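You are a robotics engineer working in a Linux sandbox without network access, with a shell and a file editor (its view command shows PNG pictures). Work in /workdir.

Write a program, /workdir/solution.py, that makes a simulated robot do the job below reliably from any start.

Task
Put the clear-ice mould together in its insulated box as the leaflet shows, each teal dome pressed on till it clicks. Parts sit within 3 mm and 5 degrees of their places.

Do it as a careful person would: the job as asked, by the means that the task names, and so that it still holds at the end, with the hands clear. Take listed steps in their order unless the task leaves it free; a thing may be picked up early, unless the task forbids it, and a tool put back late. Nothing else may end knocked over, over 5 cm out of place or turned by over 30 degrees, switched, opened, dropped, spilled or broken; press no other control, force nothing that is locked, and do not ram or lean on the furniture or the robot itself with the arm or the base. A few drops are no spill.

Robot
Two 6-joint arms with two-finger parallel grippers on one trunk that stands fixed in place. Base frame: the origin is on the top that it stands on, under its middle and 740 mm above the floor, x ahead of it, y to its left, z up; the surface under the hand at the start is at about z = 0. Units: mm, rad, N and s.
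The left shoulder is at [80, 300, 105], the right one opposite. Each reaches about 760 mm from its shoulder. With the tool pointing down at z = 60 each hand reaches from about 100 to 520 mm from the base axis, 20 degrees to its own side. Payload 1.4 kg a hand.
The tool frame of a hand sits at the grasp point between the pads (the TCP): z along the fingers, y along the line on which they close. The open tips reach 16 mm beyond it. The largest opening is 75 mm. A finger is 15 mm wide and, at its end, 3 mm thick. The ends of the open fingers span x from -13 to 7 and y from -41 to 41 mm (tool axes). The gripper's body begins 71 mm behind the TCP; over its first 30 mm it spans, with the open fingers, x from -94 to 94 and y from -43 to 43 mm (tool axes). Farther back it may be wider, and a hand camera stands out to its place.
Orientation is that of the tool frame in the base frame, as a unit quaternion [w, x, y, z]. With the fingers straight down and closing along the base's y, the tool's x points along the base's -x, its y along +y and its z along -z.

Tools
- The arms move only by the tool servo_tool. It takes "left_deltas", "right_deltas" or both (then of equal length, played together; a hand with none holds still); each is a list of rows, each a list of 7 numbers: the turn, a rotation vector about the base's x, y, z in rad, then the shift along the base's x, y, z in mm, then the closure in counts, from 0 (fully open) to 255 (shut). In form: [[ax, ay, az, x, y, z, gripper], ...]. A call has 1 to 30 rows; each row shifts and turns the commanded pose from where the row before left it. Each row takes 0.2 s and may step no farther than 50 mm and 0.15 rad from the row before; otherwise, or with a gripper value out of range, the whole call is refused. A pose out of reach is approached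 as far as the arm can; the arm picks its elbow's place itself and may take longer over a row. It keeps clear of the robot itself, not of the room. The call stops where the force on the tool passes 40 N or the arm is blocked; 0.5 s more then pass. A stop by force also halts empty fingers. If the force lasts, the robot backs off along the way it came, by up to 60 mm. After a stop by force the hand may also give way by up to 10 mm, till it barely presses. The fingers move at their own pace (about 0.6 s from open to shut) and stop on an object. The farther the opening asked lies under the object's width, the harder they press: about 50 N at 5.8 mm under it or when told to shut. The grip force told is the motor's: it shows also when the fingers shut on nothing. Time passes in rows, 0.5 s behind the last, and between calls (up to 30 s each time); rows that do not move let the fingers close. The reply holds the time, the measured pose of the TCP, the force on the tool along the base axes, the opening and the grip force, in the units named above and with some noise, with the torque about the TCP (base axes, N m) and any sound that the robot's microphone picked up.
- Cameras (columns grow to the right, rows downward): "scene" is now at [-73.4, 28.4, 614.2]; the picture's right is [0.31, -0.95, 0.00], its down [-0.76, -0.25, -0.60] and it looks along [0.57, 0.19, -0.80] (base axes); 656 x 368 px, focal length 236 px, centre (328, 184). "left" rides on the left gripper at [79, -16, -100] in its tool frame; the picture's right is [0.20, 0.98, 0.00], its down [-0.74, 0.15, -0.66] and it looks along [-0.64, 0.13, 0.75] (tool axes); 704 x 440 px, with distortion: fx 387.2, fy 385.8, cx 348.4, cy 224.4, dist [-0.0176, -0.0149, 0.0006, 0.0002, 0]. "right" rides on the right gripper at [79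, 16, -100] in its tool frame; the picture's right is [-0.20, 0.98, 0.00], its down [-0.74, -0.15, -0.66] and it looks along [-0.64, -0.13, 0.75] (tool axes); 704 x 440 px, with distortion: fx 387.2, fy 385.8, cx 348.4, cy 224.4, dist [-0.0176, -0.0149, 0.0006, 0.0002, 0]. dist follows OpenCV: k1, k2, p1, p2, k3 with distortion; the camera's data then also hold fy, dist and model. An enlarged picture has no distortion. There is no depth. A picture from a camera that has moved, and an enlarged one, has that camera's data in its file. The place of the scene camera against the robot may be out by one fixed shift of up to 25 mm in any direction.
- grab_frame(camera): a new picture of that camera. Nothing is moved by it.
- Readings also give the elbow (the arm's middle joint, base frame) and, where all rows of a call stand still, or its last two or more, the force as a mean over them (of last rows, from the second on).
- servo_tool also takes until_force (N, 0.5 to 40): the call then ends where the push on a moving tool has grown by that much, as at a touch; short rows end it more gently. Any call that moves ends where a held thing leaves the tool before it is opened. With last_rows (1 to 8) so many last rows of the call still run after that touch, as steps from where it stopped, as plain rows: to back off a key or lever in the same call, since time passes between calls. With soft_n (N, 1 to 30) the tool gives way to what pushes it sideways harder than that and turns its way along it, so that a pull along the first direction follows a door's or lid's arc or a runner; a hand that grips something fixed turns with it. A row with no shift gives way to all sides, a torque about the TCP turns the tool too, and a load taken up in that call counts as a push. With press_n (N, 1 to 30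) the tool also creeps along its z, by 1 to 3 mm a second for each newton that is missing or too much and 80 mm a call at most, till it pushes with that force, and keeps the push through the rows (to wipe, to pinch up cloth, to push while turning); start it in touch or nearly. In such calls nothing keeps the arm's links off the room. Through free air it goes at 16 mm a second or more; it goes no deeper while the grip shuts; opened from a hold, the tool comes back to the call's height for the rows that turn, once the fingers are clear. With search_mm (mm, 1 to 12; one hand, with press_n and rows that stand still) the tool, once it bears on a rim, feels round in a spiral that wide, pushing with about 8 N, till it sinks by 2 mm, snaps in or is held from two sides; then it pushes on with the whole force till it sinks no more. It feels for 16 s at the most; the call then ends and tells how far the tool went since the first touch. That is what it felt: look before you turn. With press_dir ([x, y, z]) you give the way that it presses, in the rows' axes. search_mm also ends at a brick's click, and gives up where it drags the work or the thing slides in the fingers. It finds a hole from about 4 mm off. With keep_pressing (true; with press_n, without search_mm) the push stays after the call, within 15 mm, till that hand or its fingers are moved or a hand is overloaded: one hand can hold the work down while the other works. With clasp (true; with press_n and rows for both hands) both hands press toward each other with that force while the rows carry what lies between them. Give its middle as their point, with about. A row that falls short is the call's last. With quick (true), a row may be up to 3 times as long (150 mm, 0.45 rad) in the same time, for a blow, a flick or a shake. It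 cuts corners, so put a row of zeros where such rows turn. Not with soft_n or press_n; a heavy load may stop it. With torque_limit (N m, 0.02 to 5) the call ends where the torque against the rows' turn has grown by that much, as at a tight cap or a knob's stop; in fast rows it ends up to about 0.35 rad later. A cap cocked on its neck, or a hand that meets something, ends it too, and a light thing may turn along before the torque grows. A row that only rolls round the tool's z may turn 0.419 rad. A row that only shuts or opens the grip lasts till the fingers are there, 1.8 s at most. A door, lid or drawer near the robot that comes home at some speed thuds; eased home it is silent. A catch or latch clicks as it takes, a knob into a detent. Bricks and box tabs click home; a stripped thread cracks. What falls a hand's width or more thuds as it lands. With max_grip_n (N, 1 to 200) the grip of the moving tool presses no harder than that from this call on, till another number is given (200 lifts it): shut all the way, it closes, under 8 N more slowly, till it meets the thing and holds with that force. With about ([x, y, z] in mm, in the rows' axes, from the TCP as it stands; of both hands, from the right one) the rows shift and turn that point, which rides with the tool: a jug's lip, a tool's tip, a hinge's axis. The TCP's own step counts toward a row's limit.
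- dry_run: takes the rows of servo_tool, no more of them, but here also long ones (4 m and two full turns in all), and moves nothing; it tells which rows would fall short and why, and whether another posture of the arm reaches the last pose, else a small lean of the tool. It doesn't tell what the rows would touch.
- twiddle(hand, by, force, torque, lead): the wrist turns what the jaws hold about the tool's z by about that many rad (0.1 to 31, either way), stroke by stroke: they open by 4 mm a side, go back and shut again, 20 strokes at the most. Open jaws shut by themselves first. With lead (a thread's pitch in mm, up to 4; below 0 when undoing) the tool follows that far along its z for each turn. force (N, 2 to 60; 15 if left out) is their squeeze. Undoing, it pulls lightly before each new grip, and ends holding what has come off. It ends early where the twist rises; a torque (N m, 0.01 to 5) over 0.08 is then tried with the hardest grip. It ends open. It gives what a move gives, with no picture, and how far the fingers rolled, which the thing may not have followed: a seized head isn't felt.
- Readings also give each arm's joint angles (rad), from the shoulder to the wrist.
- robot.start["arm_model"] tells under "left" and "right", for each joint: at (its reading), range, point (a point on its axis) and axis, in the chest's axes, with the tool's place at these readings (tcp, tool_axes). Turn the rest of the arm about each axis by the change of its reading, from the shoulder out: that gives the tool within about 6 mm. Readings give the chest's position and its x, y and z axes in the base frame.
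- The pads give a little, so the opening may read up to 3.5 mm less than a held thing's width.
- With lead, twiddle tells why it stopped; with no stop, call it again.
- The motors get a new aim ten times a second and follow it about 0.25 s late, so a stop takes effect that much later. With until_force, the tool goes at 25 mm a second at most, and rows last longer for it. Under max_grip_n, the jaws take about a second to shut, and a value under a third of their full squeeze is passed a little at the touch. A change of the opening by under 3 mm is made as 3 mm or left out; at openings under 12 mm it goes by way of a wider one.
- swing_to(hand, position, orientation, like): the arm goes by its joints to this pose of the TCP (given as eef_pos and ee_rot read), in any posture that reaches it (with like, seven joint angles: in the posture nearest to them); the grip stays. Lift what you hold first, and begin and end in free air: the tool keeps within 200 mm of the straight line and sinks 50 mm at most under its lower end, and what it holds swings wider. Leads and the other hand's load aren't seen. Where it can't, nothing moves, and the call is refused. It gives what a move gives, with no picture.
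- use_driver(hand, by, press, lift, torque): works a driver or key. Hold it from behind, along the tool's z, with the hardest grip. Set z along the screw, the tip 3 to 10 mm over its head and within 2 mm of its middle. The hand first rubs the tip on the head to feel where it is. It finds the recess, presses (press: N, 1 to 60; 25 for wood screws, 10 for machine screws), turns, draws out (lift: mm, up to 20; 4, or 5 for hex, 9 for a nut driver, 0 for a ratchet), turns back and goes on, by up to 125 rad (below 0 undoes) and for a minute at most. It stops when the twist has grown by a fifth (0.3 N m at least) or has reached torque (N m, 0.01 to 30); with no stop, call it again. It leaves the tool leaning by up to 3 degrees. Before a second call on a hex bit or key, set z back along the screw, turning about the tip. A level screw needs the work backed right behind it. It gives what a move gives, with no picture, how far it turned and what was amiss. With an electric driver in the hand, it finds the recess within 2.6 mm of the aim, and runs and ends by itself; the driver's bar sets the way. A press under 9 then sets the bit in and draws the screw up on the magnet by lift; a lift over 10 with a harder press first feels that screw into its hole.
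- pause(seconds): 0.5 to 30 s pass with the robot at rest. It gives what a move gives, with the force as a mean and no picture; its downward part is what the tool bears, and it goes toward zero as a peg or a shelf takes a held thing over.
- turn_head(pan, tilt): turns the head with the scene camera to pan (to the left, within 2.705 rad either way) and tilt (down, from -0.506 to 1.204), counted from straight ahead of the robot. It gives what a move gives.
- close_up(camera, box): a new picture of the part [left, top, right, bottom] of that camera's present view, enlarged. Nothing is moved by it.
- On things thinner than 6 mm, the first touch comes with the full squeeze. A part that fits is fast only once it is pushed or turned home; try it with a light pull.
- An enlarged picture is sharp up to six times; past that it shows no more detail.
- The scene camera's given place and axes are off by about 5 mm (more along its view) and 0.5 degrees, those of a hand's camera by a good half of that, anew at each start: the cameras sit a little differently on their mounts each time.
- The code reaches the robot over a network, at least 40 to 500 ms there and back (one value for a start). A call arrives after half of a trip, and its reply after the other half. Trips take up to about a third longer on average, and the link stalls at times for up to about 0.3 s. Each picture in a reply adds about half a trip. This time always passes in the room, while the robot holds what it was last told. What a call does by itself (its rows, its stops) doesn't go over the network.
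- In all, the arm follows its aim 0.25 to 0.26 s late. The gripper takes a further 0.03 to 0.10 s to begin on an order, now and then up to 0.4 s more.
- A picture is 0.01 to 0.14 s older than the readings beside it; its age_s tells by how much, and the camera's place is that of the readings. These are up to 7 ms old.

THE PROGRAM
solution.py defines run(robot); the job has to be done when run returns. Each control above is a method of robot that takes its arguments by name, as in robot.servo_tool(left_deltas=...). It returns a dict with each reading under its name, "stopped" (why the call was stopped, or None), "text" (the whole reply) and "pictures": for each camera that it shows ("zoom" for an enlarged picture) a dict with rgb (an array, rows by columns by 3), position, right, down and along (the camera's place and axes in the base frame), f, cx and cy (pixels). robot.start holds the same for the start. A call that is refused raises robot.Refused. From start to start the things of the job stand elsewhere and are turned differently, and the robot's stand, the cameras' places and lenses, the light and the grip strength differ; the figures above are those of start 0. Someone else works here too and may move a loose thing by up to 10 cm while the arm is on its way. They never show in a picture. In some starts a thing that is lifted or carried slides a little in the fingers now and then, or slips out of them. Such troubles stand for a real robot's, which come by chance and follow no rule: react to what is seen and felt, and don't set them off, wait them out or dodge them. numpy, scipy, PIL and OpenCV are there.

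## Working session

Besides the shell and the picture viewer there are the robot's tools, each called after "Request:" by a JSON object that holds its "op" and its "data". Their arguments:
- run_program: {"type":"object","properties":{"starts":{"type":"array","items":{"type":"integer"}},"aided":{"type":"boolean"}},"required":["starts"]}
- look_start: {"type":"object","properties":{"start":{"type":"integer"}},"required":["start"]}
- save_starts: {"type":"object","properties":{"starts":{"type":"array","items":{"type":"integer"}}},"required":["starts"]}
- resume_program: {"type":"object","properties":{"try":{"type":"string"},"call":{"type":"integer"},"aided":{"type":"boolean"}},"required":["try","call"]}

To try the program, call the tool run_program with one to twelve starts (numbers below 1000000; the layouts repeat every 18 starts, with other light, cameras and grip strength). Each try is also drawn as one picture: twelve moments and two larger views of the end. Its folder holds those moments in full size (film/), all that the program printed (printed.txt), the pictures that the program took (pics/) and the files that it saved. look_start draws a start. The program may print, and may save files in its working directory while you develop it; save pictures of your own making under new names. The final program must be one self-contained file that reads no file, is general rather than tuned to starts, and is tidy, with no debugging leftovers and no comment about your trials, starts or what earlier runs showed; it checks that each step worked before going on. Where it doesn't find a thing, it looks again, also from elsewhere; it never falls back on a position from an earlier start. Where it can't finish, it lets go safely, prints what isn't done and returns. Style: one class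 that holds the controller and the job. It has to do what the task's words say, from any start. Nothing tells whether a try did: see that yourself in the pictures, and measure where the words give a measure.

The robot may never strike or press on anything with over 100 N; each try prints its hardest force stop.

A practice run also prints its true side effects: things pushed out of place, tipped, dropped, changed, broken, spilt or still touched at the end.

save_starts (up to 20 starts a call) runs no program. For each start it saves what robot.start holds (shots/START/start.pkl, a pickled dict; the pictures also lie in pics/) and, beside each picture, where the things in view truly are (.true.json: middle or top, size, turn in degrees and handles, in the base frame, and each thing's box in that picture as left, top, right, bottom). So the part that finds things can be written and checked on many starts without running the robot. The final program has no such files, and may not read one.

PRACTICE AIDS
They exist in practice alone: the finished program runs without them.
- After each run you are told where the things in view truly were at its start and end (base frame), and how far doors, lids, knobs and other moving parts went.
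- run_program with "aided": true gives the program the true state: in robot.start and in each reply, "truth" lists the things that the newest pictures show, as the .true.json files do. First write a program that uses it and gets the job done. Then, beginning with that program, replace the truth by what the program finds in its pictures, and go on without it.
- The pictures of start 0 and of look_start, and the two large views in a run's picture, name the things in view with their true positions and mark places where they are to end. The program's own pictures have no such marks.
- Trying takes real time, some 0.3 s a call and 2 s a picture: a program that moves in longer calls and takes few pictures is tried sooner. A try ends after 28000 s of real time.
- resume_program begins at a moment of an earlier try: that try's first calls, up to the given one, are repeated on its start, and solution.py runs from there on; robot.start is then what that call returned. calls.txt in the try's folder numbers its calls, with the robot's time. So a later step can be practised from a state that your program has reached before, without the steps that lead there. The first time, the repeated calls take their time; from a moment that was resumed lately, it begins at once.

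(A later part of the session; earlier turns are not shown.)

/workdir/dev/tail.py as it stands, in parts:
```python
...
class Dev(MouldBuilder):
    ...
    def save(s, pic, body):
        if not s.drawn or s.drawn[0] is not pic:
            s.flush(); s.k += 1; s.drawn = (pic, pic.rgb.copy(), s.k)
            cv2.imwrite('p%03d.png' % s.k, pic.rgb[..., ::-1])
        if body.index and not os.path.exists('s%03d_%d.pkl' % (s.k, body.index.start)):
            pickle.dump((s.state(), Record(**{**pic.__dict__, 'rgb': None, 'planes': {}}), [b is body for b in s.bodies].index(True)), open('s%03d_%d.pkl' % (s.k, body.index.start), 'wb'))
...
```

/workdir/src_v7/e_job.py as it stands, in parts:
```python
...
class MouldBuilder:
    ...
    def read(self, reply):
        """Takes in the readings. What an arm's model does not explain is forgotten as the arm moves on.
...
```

View /tmp/s116.png

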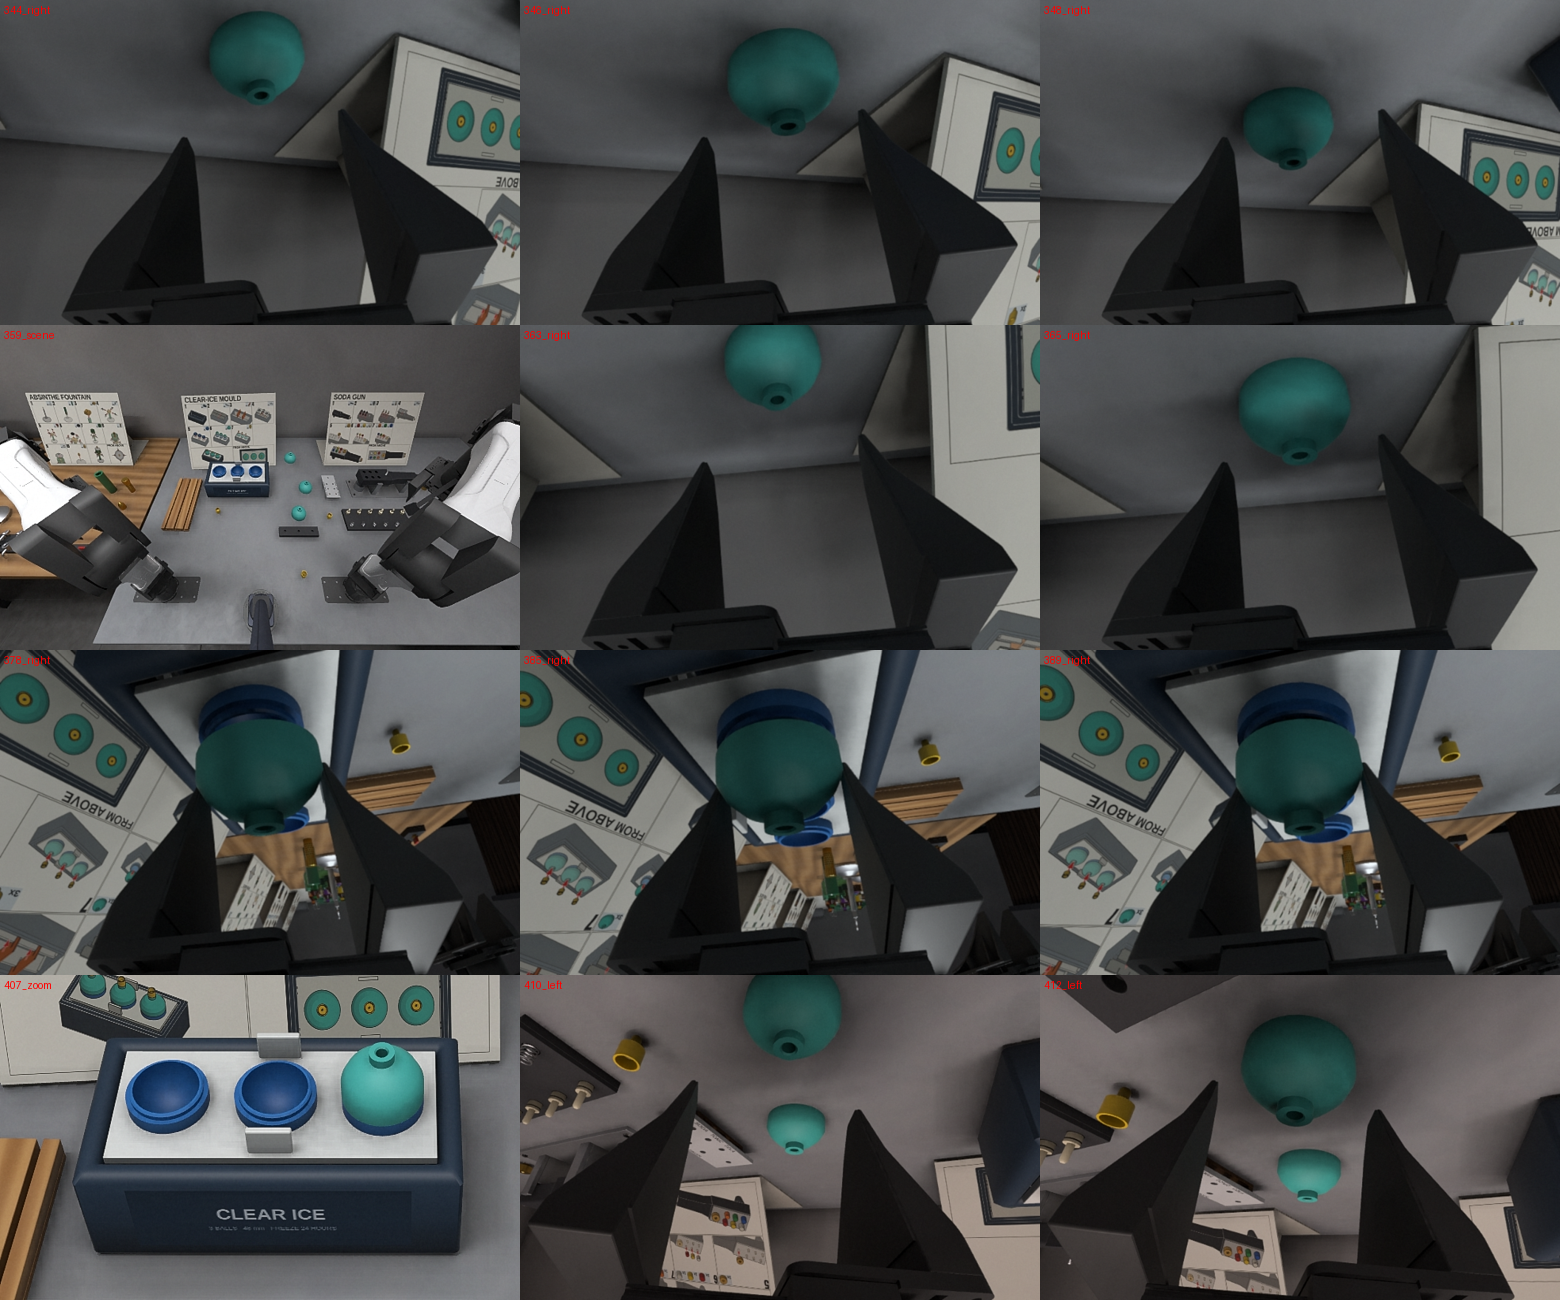

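View /tmp/s117.png

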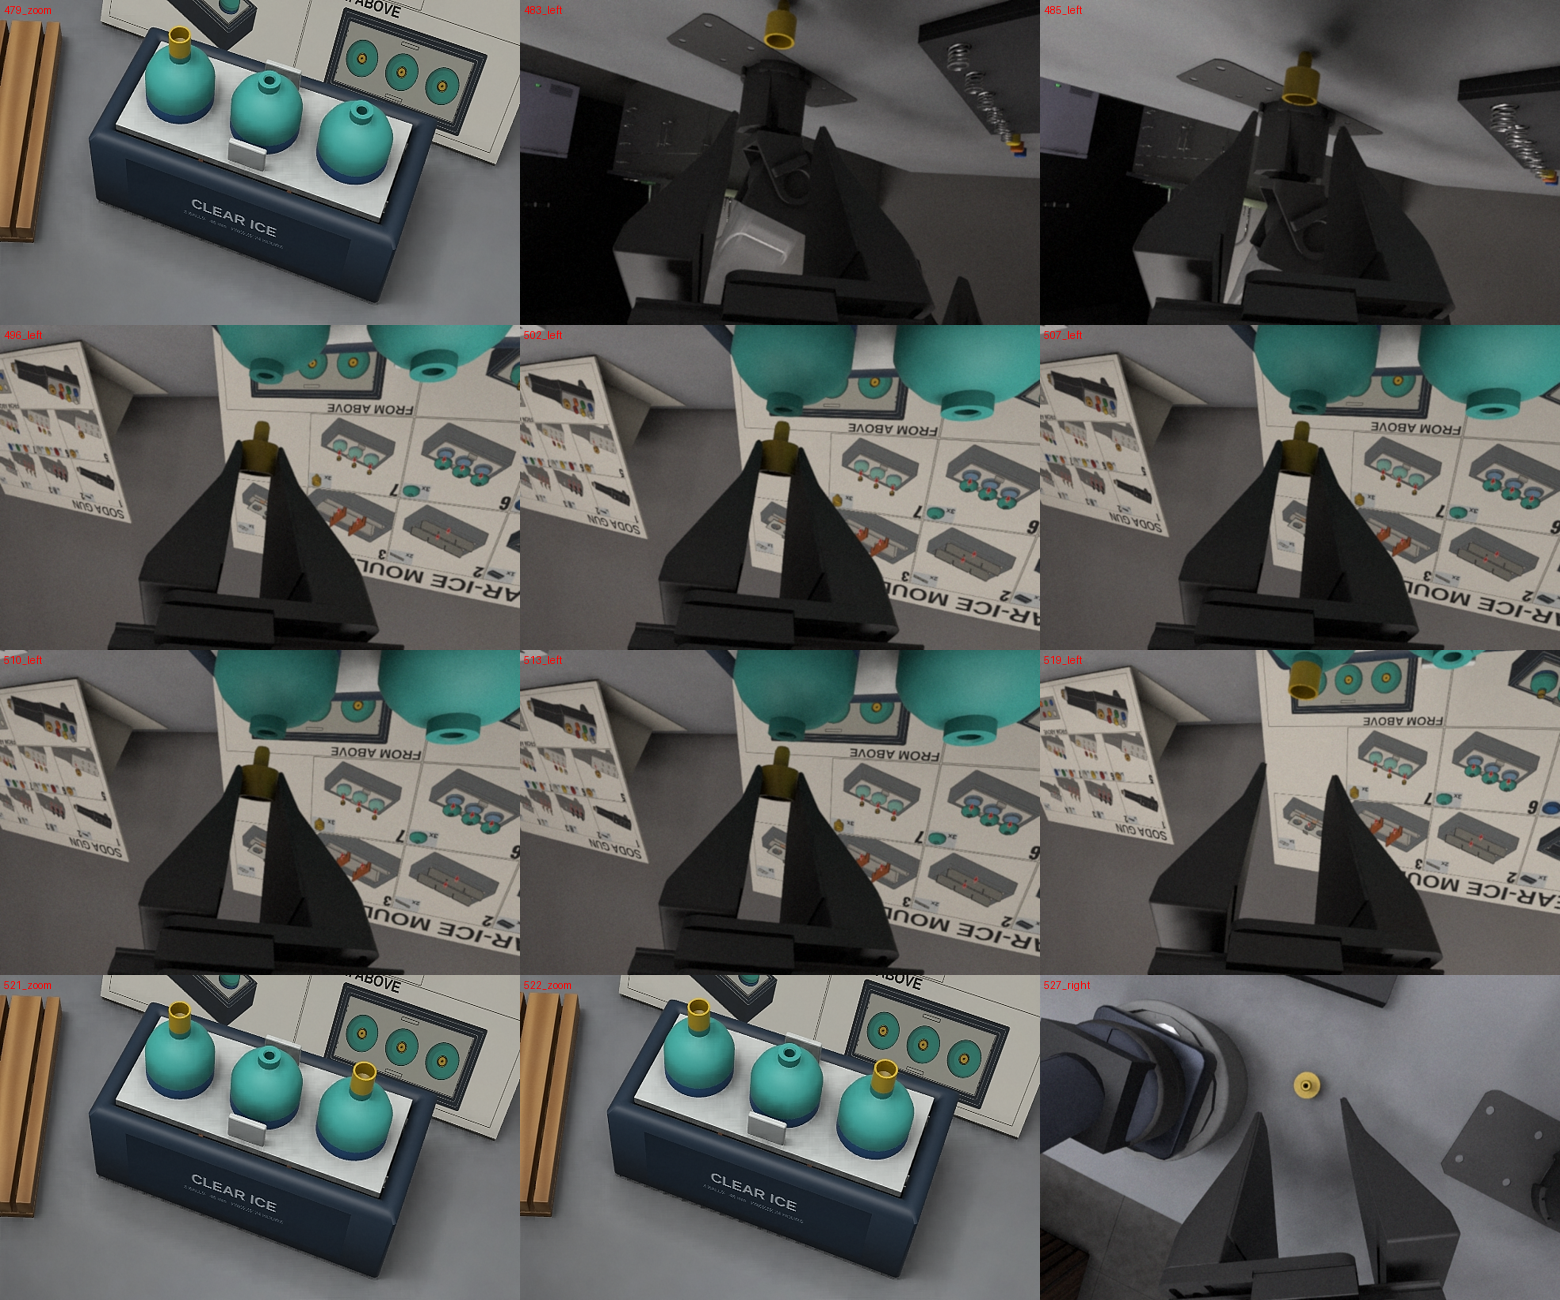

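```bash
cd /workdir && python3 - <<'E'
import os,glob,json
for d in sorted(glob.glob('runs/026_start*')):
    calls=[l.split() for l in open(d+'/calls.txt')]
    calls=[c for c in calls if len(c)>3 and c[0].isdigit()]
    pics=sorted(p for p in os.listdir(d+'/pics') if p.endswith('.png') and not p.startswith('000'))
    pc=[c for c in calls if c[3] in('grab_frame','close_up')]
    scenes=[(int(c[0]),p) for c,p in zip(pc,pics) if 'scene' in p and int(c[0])>35]
    print(d,len(calls),calls[-1][1],'swing',[int(c[0]) for c in calls if c[3]=='swing_to'],'later overviews',scenes,'printed',repr(open(d+'/printed.txt').read()))
E
```

```text
runs/026_start109 513 1083.3 swing [1, 3] later overviews [] printed ''
runs/026_start110 538 879.9 swing [1, 3] later overviews [(202, '234_scene.png'), (501, '551_scene.png')] printed ''
runs/026_start111 463 774.4 swing [1, 3] later overviews [] printed ''
runs/026_start112 469 752.3 swing [1, 3] later overviews [] printed ''
runs/026_start113 473 767.4 swing [1, 3] later overviews [] printed ''
runs/026_start114 487 811.9 swing [1, 3] later overviews [] printed ''
runs/026_start115 545 1074.7 swing [1, 3] later overviews [(41, '053_scene.png'), (513, '566_scene.png')] printed ''
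runs/026_start116 534 1002.1 swing [1, 3, 313, 361] later overviews [(172, '205_scene.png'), (314, '359_scene.png')] printed ''
runs/026_start117 557 1066.3 swing [1, 3, 444, 472] later overviews [(507, '560_scene.png')] printed ''
runs/026_start119 522 808.2 swing [1, 3] later overviews [] printed ''
runs/026_start120 487 826.9 swing [1, 3] later overviews [(42, '049_scene.png')] printed ''
runs/026_start125 465 903.7 swing [1, 3] later overviews [] printed ''
```

```bash
cd /workdir && python3 - <<'E'
import os
from PIL import Image, ImageDraw
rows=[(110,'234_scene.png'),(110,'551_scene.png'),(115,'566_scene.png'),(116,'205_scene.png'),(117,'560_scene.png')]
w=400;h=250
S=Image.new('RGB',(w*5,h*len(rows)))
for r,(s,p) in enumerate(rows):
    d=f'runs/026_start{s}/pics'
    pics=sorted(q for q in os.listdir(d) if q.endswith('.png'))
    i=pics.index(p)
    hands=[q for q in pics[:i] if 'left' in q or 'right' in q][-3:]
    for c,n in enumerate(hands+[p,pics[i+1]]):
        im=Image.open(f'{d}/{n}').convert('RGB').resize((w,h)); ImageDraw.Draw(im).text((4,4),f'{s} {n}',fill=(255,0,0)); S.paste(im,(w*c,h*r))
S.save('/tmp/retries.png')
E
for a in "110 190 206" "110 485 505" "115 497 517" "116 163 176" "117 484 511"; do set -- $a; echo "== $1"; awk -v a=$2 -v b=$3 '$1>=a && $1<=b {printf "%s:%s:%s  ", $1,$2,$4}' runs/026_start$1/calls.txt; echo; done
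```

```text
== 110
190:284.4:servo_tool  191:286.0:servo_tool  192:286.3:grab_frame  193:291.8:servo_tool  194:291.9:close_up  195:292.4:close_up  196:299.5:servo_tool  197:299.7:grab_frame  198:301.9:servo_tool  199:302.2:grab_frame  200:304.1:servo_tool  201:310.7:servo_tool  202:310.9:grab_frame  203:311.4:close_up  204:317.6:close_up  205:324.6:servo_tool  206:324.9:grab_frame  
== 110
485:797.5:servo_tool  486:802.5:servo_tool  487:802.8:grab_frame  488:804.0:servo_tool  489:805.0:servo_tool  490:806.0:servo_tool  491:807.0:servo_tool  492:807.3:grab_frame  493:809.2:servo_tool  494:810.6:servo_tool  495:811.7:servo_tool  496:813.2:servo_tool  497:814.6:servo_tool  498:816.2:servo_tool  499:823.3:servo_tool  500:825.9:servo_tool  501:826.1:grab_frame  502:826.3:close_up  503:827.0:close_up  504:827.4:close_up  505:831.9:close_up  
== 115
497:977.4:servo_tool  498:979.6:servo_tool  499:980.0:grab_frame  500:981.5:servo_tool  501:982.8:servo_tool  502:984.0:servo_tool  503:984.4:grab_frame  504:986.5:servo_tool  505:988.3:servo_tool  506:990.0:servo_tool  507:991.8:servo_tool  508:993.0:servo_tool  509:994.6:servo_tool  510:996.2:servo_tool  511:998.1:servo_tool  512:1002.6:servo_tool  513:1003.0:grab_frame  514:1003.5:close_up  515:1016.5:close_up  516:1023.8:servo_tool  517:1025.6:servo_tool  
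== 116
163:283.7:servo_tool  164:284.1:grab_frame  165:289.4:servo_tool  166:289.6:close_up  167:290.3:close_up  168:295.6:servo_tool  169:295.9:grab_frame  170:297.6:servo_tool  171:302.7:servo_tool  172:303.1:grab_frame  173:303.8:close_up  174:308.6:close_up  175:313.7:servo_tool  176:314.1:grab_frame  
== 117
484:924.3:servo_tool  485:928.1:servo_tool  486:928.7:grab_frame  487:931.5:servo_tool  488:932.7:servo_tool  489:933.2:grab_frame  490:934.8:servo_tool  491:936.1:servo_tool  492:937.3:servo_tool  493:937.7:grab_frame  494:939.4:servo_tool  495:939.9:grab_frame  496:942.2:servo_tool  497:943.4:servo_tool  498:944.6:servo_tool  499:945.9:servo_tool  500:947.1:servo_tool  501:948.4:servo_tool  502:950.0:servo_tool  503:951.9:servo_tool  504:953.7:servo_tool  505:960.7:servo_tool  506:961.7:servo_tool  507:962.2:grab_frame  508:962.8:close_up  509:971.3:close_up  510:976.4:servo_tool  511:976.9:grab_frame  
```

View /tmp/retries.png

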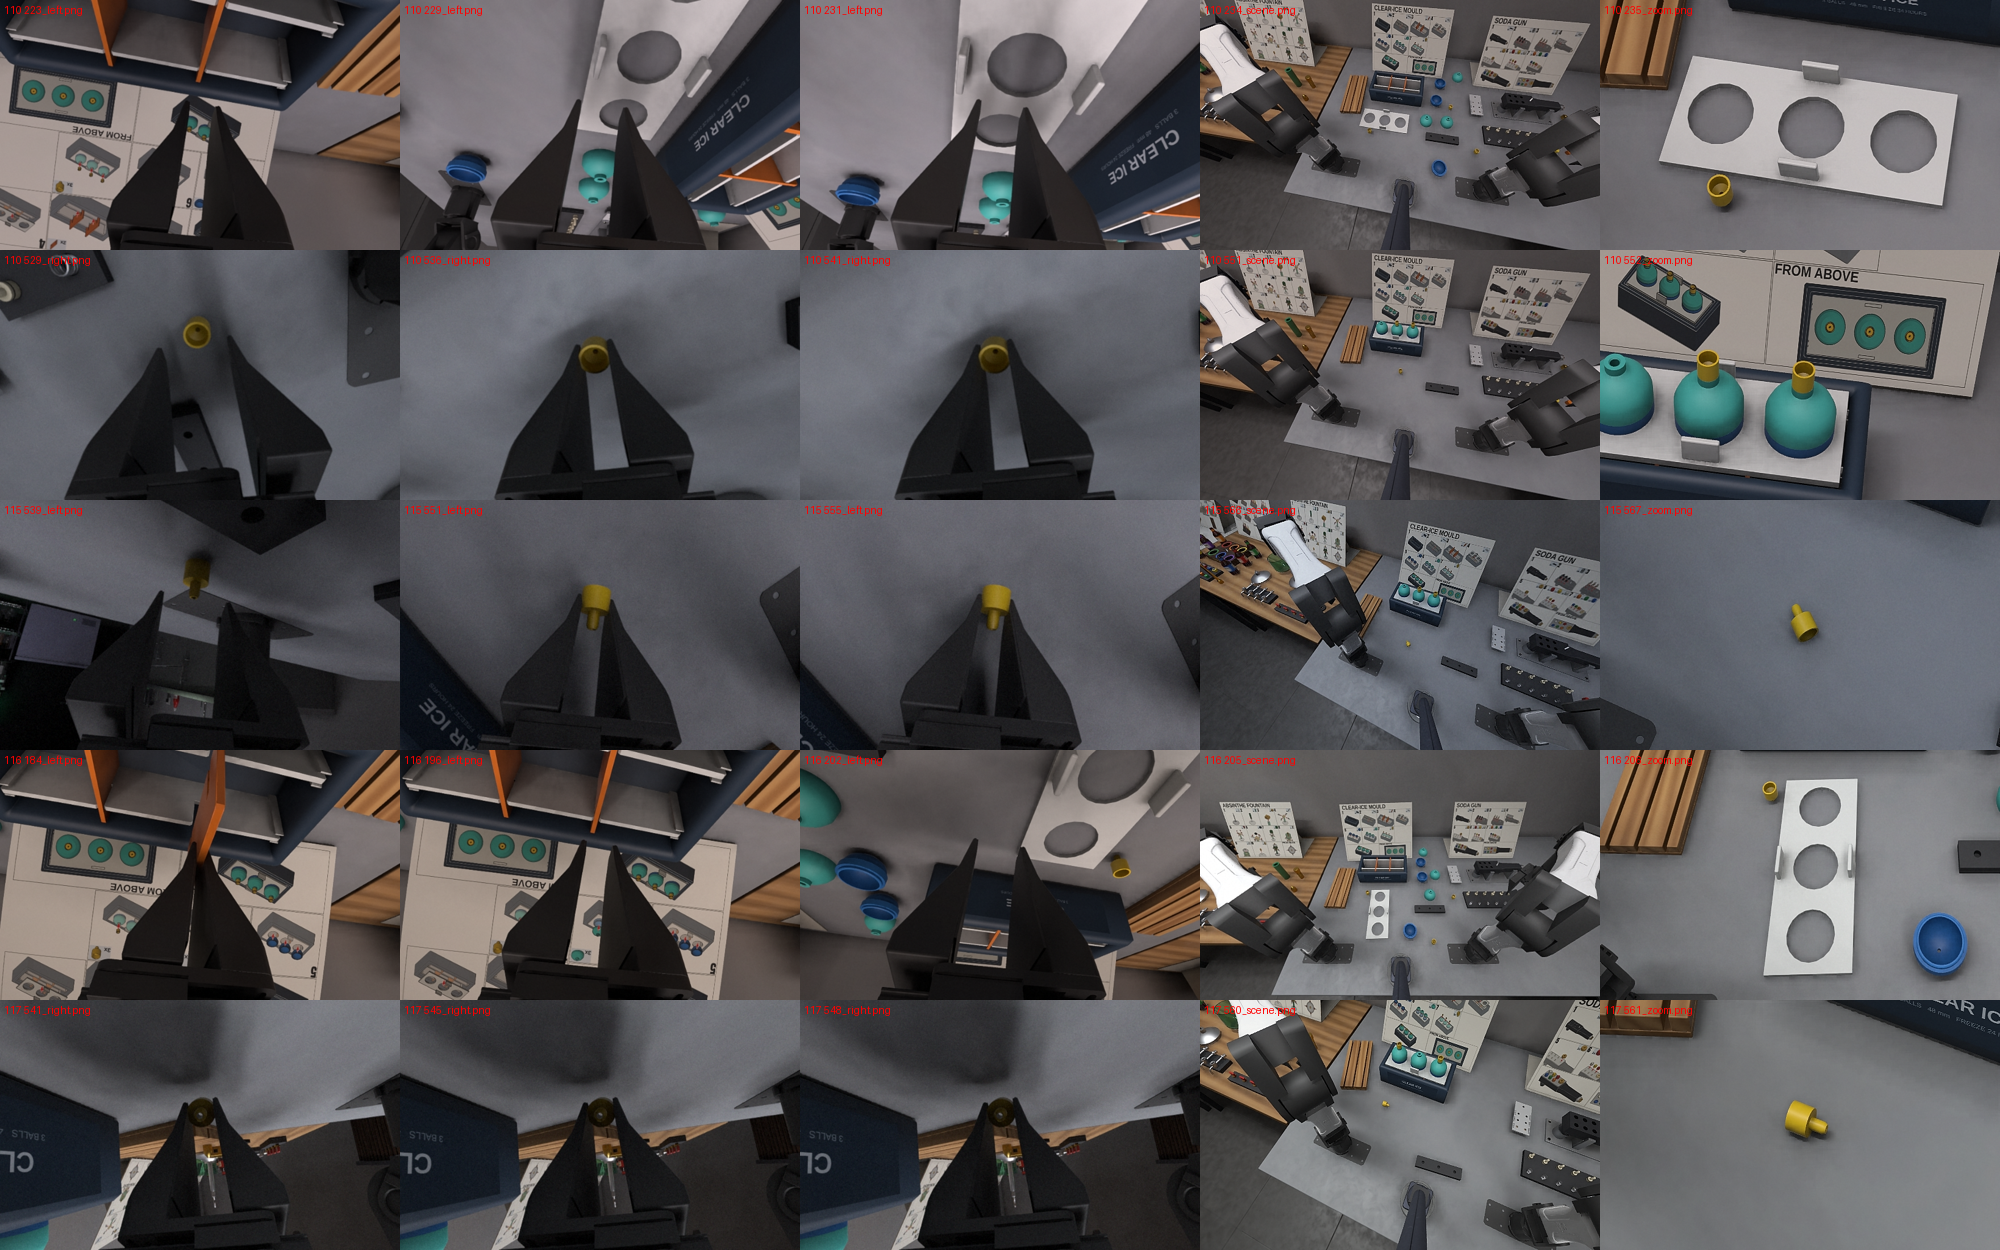

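```bash
cd /workdir && python3 - <<'E'
import os
from PIL import Image, ImageDraw
w=330;h=186
S=Image.new('RGB',(w*6,h*8))
r=0
for s in (115,117):
    d=f'runs/026_start{s}/pics'
    pics=sorted(q for q in os.listdir(d) if q.endswith('.png'))
    z=[q for q in pics if ('zoom' in q or 'scene' in q) and 20<int(q[:3])<62][:24]
    for i,n in enumerate(z):
        im=Image.open(f'{d}/{n}').convert('RGB').resize((w,h)); ImageDraw.Draw(im).text((4,4),f'{s} {n}',fill=(255,0,0)); S.paste(im,(w*(i%6),h*(r+i//6)))
    r+=4
S.save('/tmp/firstlooks.png')
E
```

```text
(no output)
```

View /tmp/firstlooks.png

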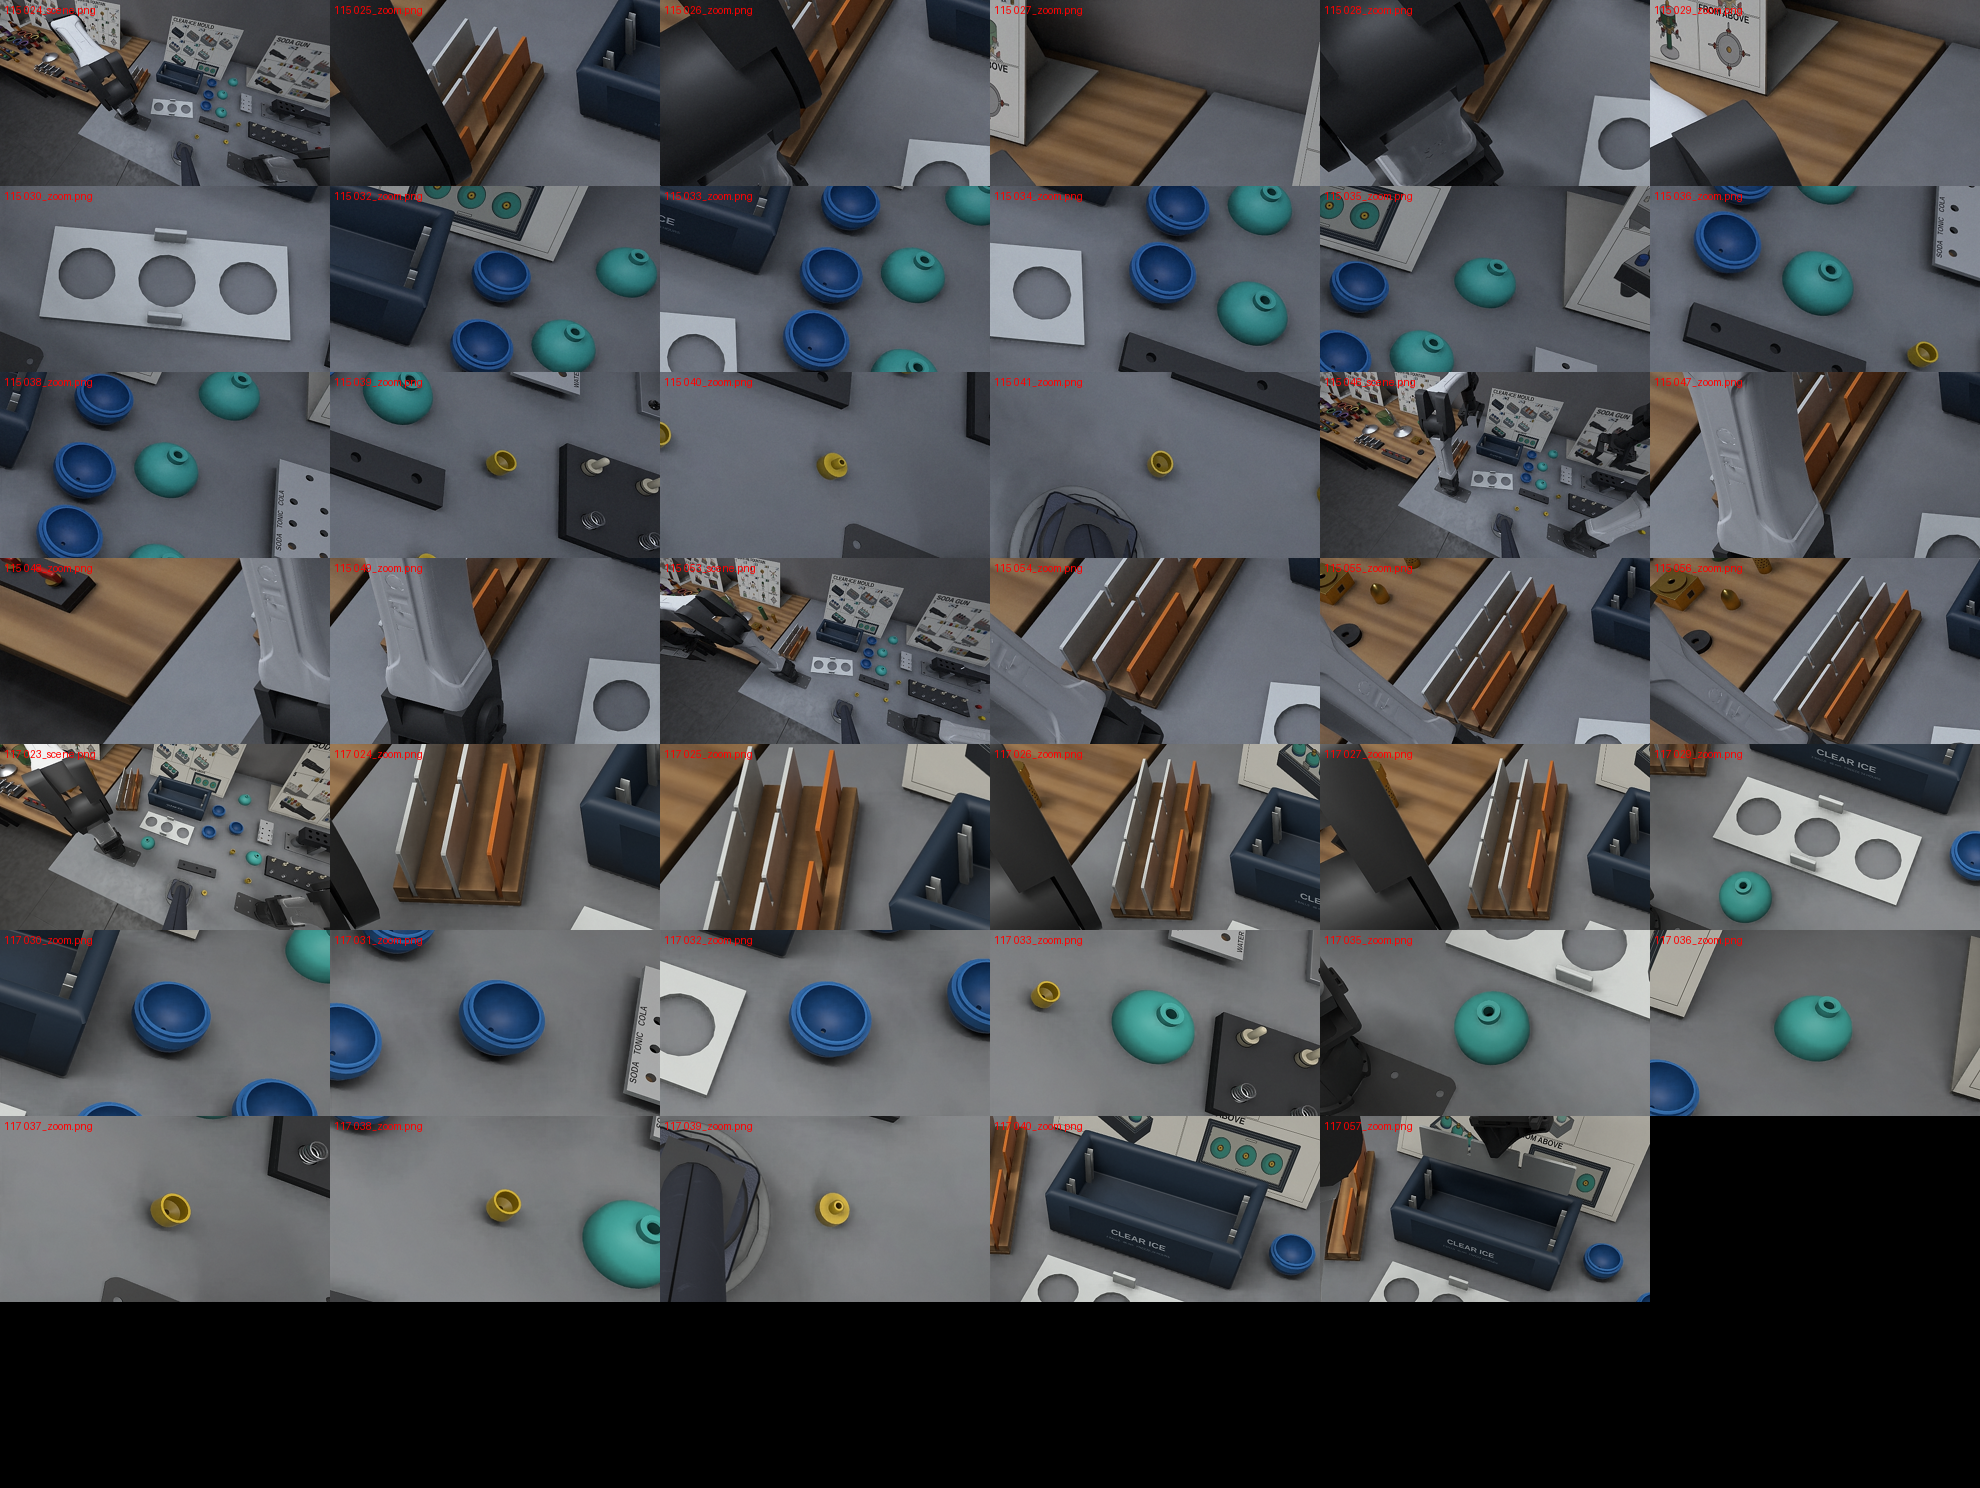

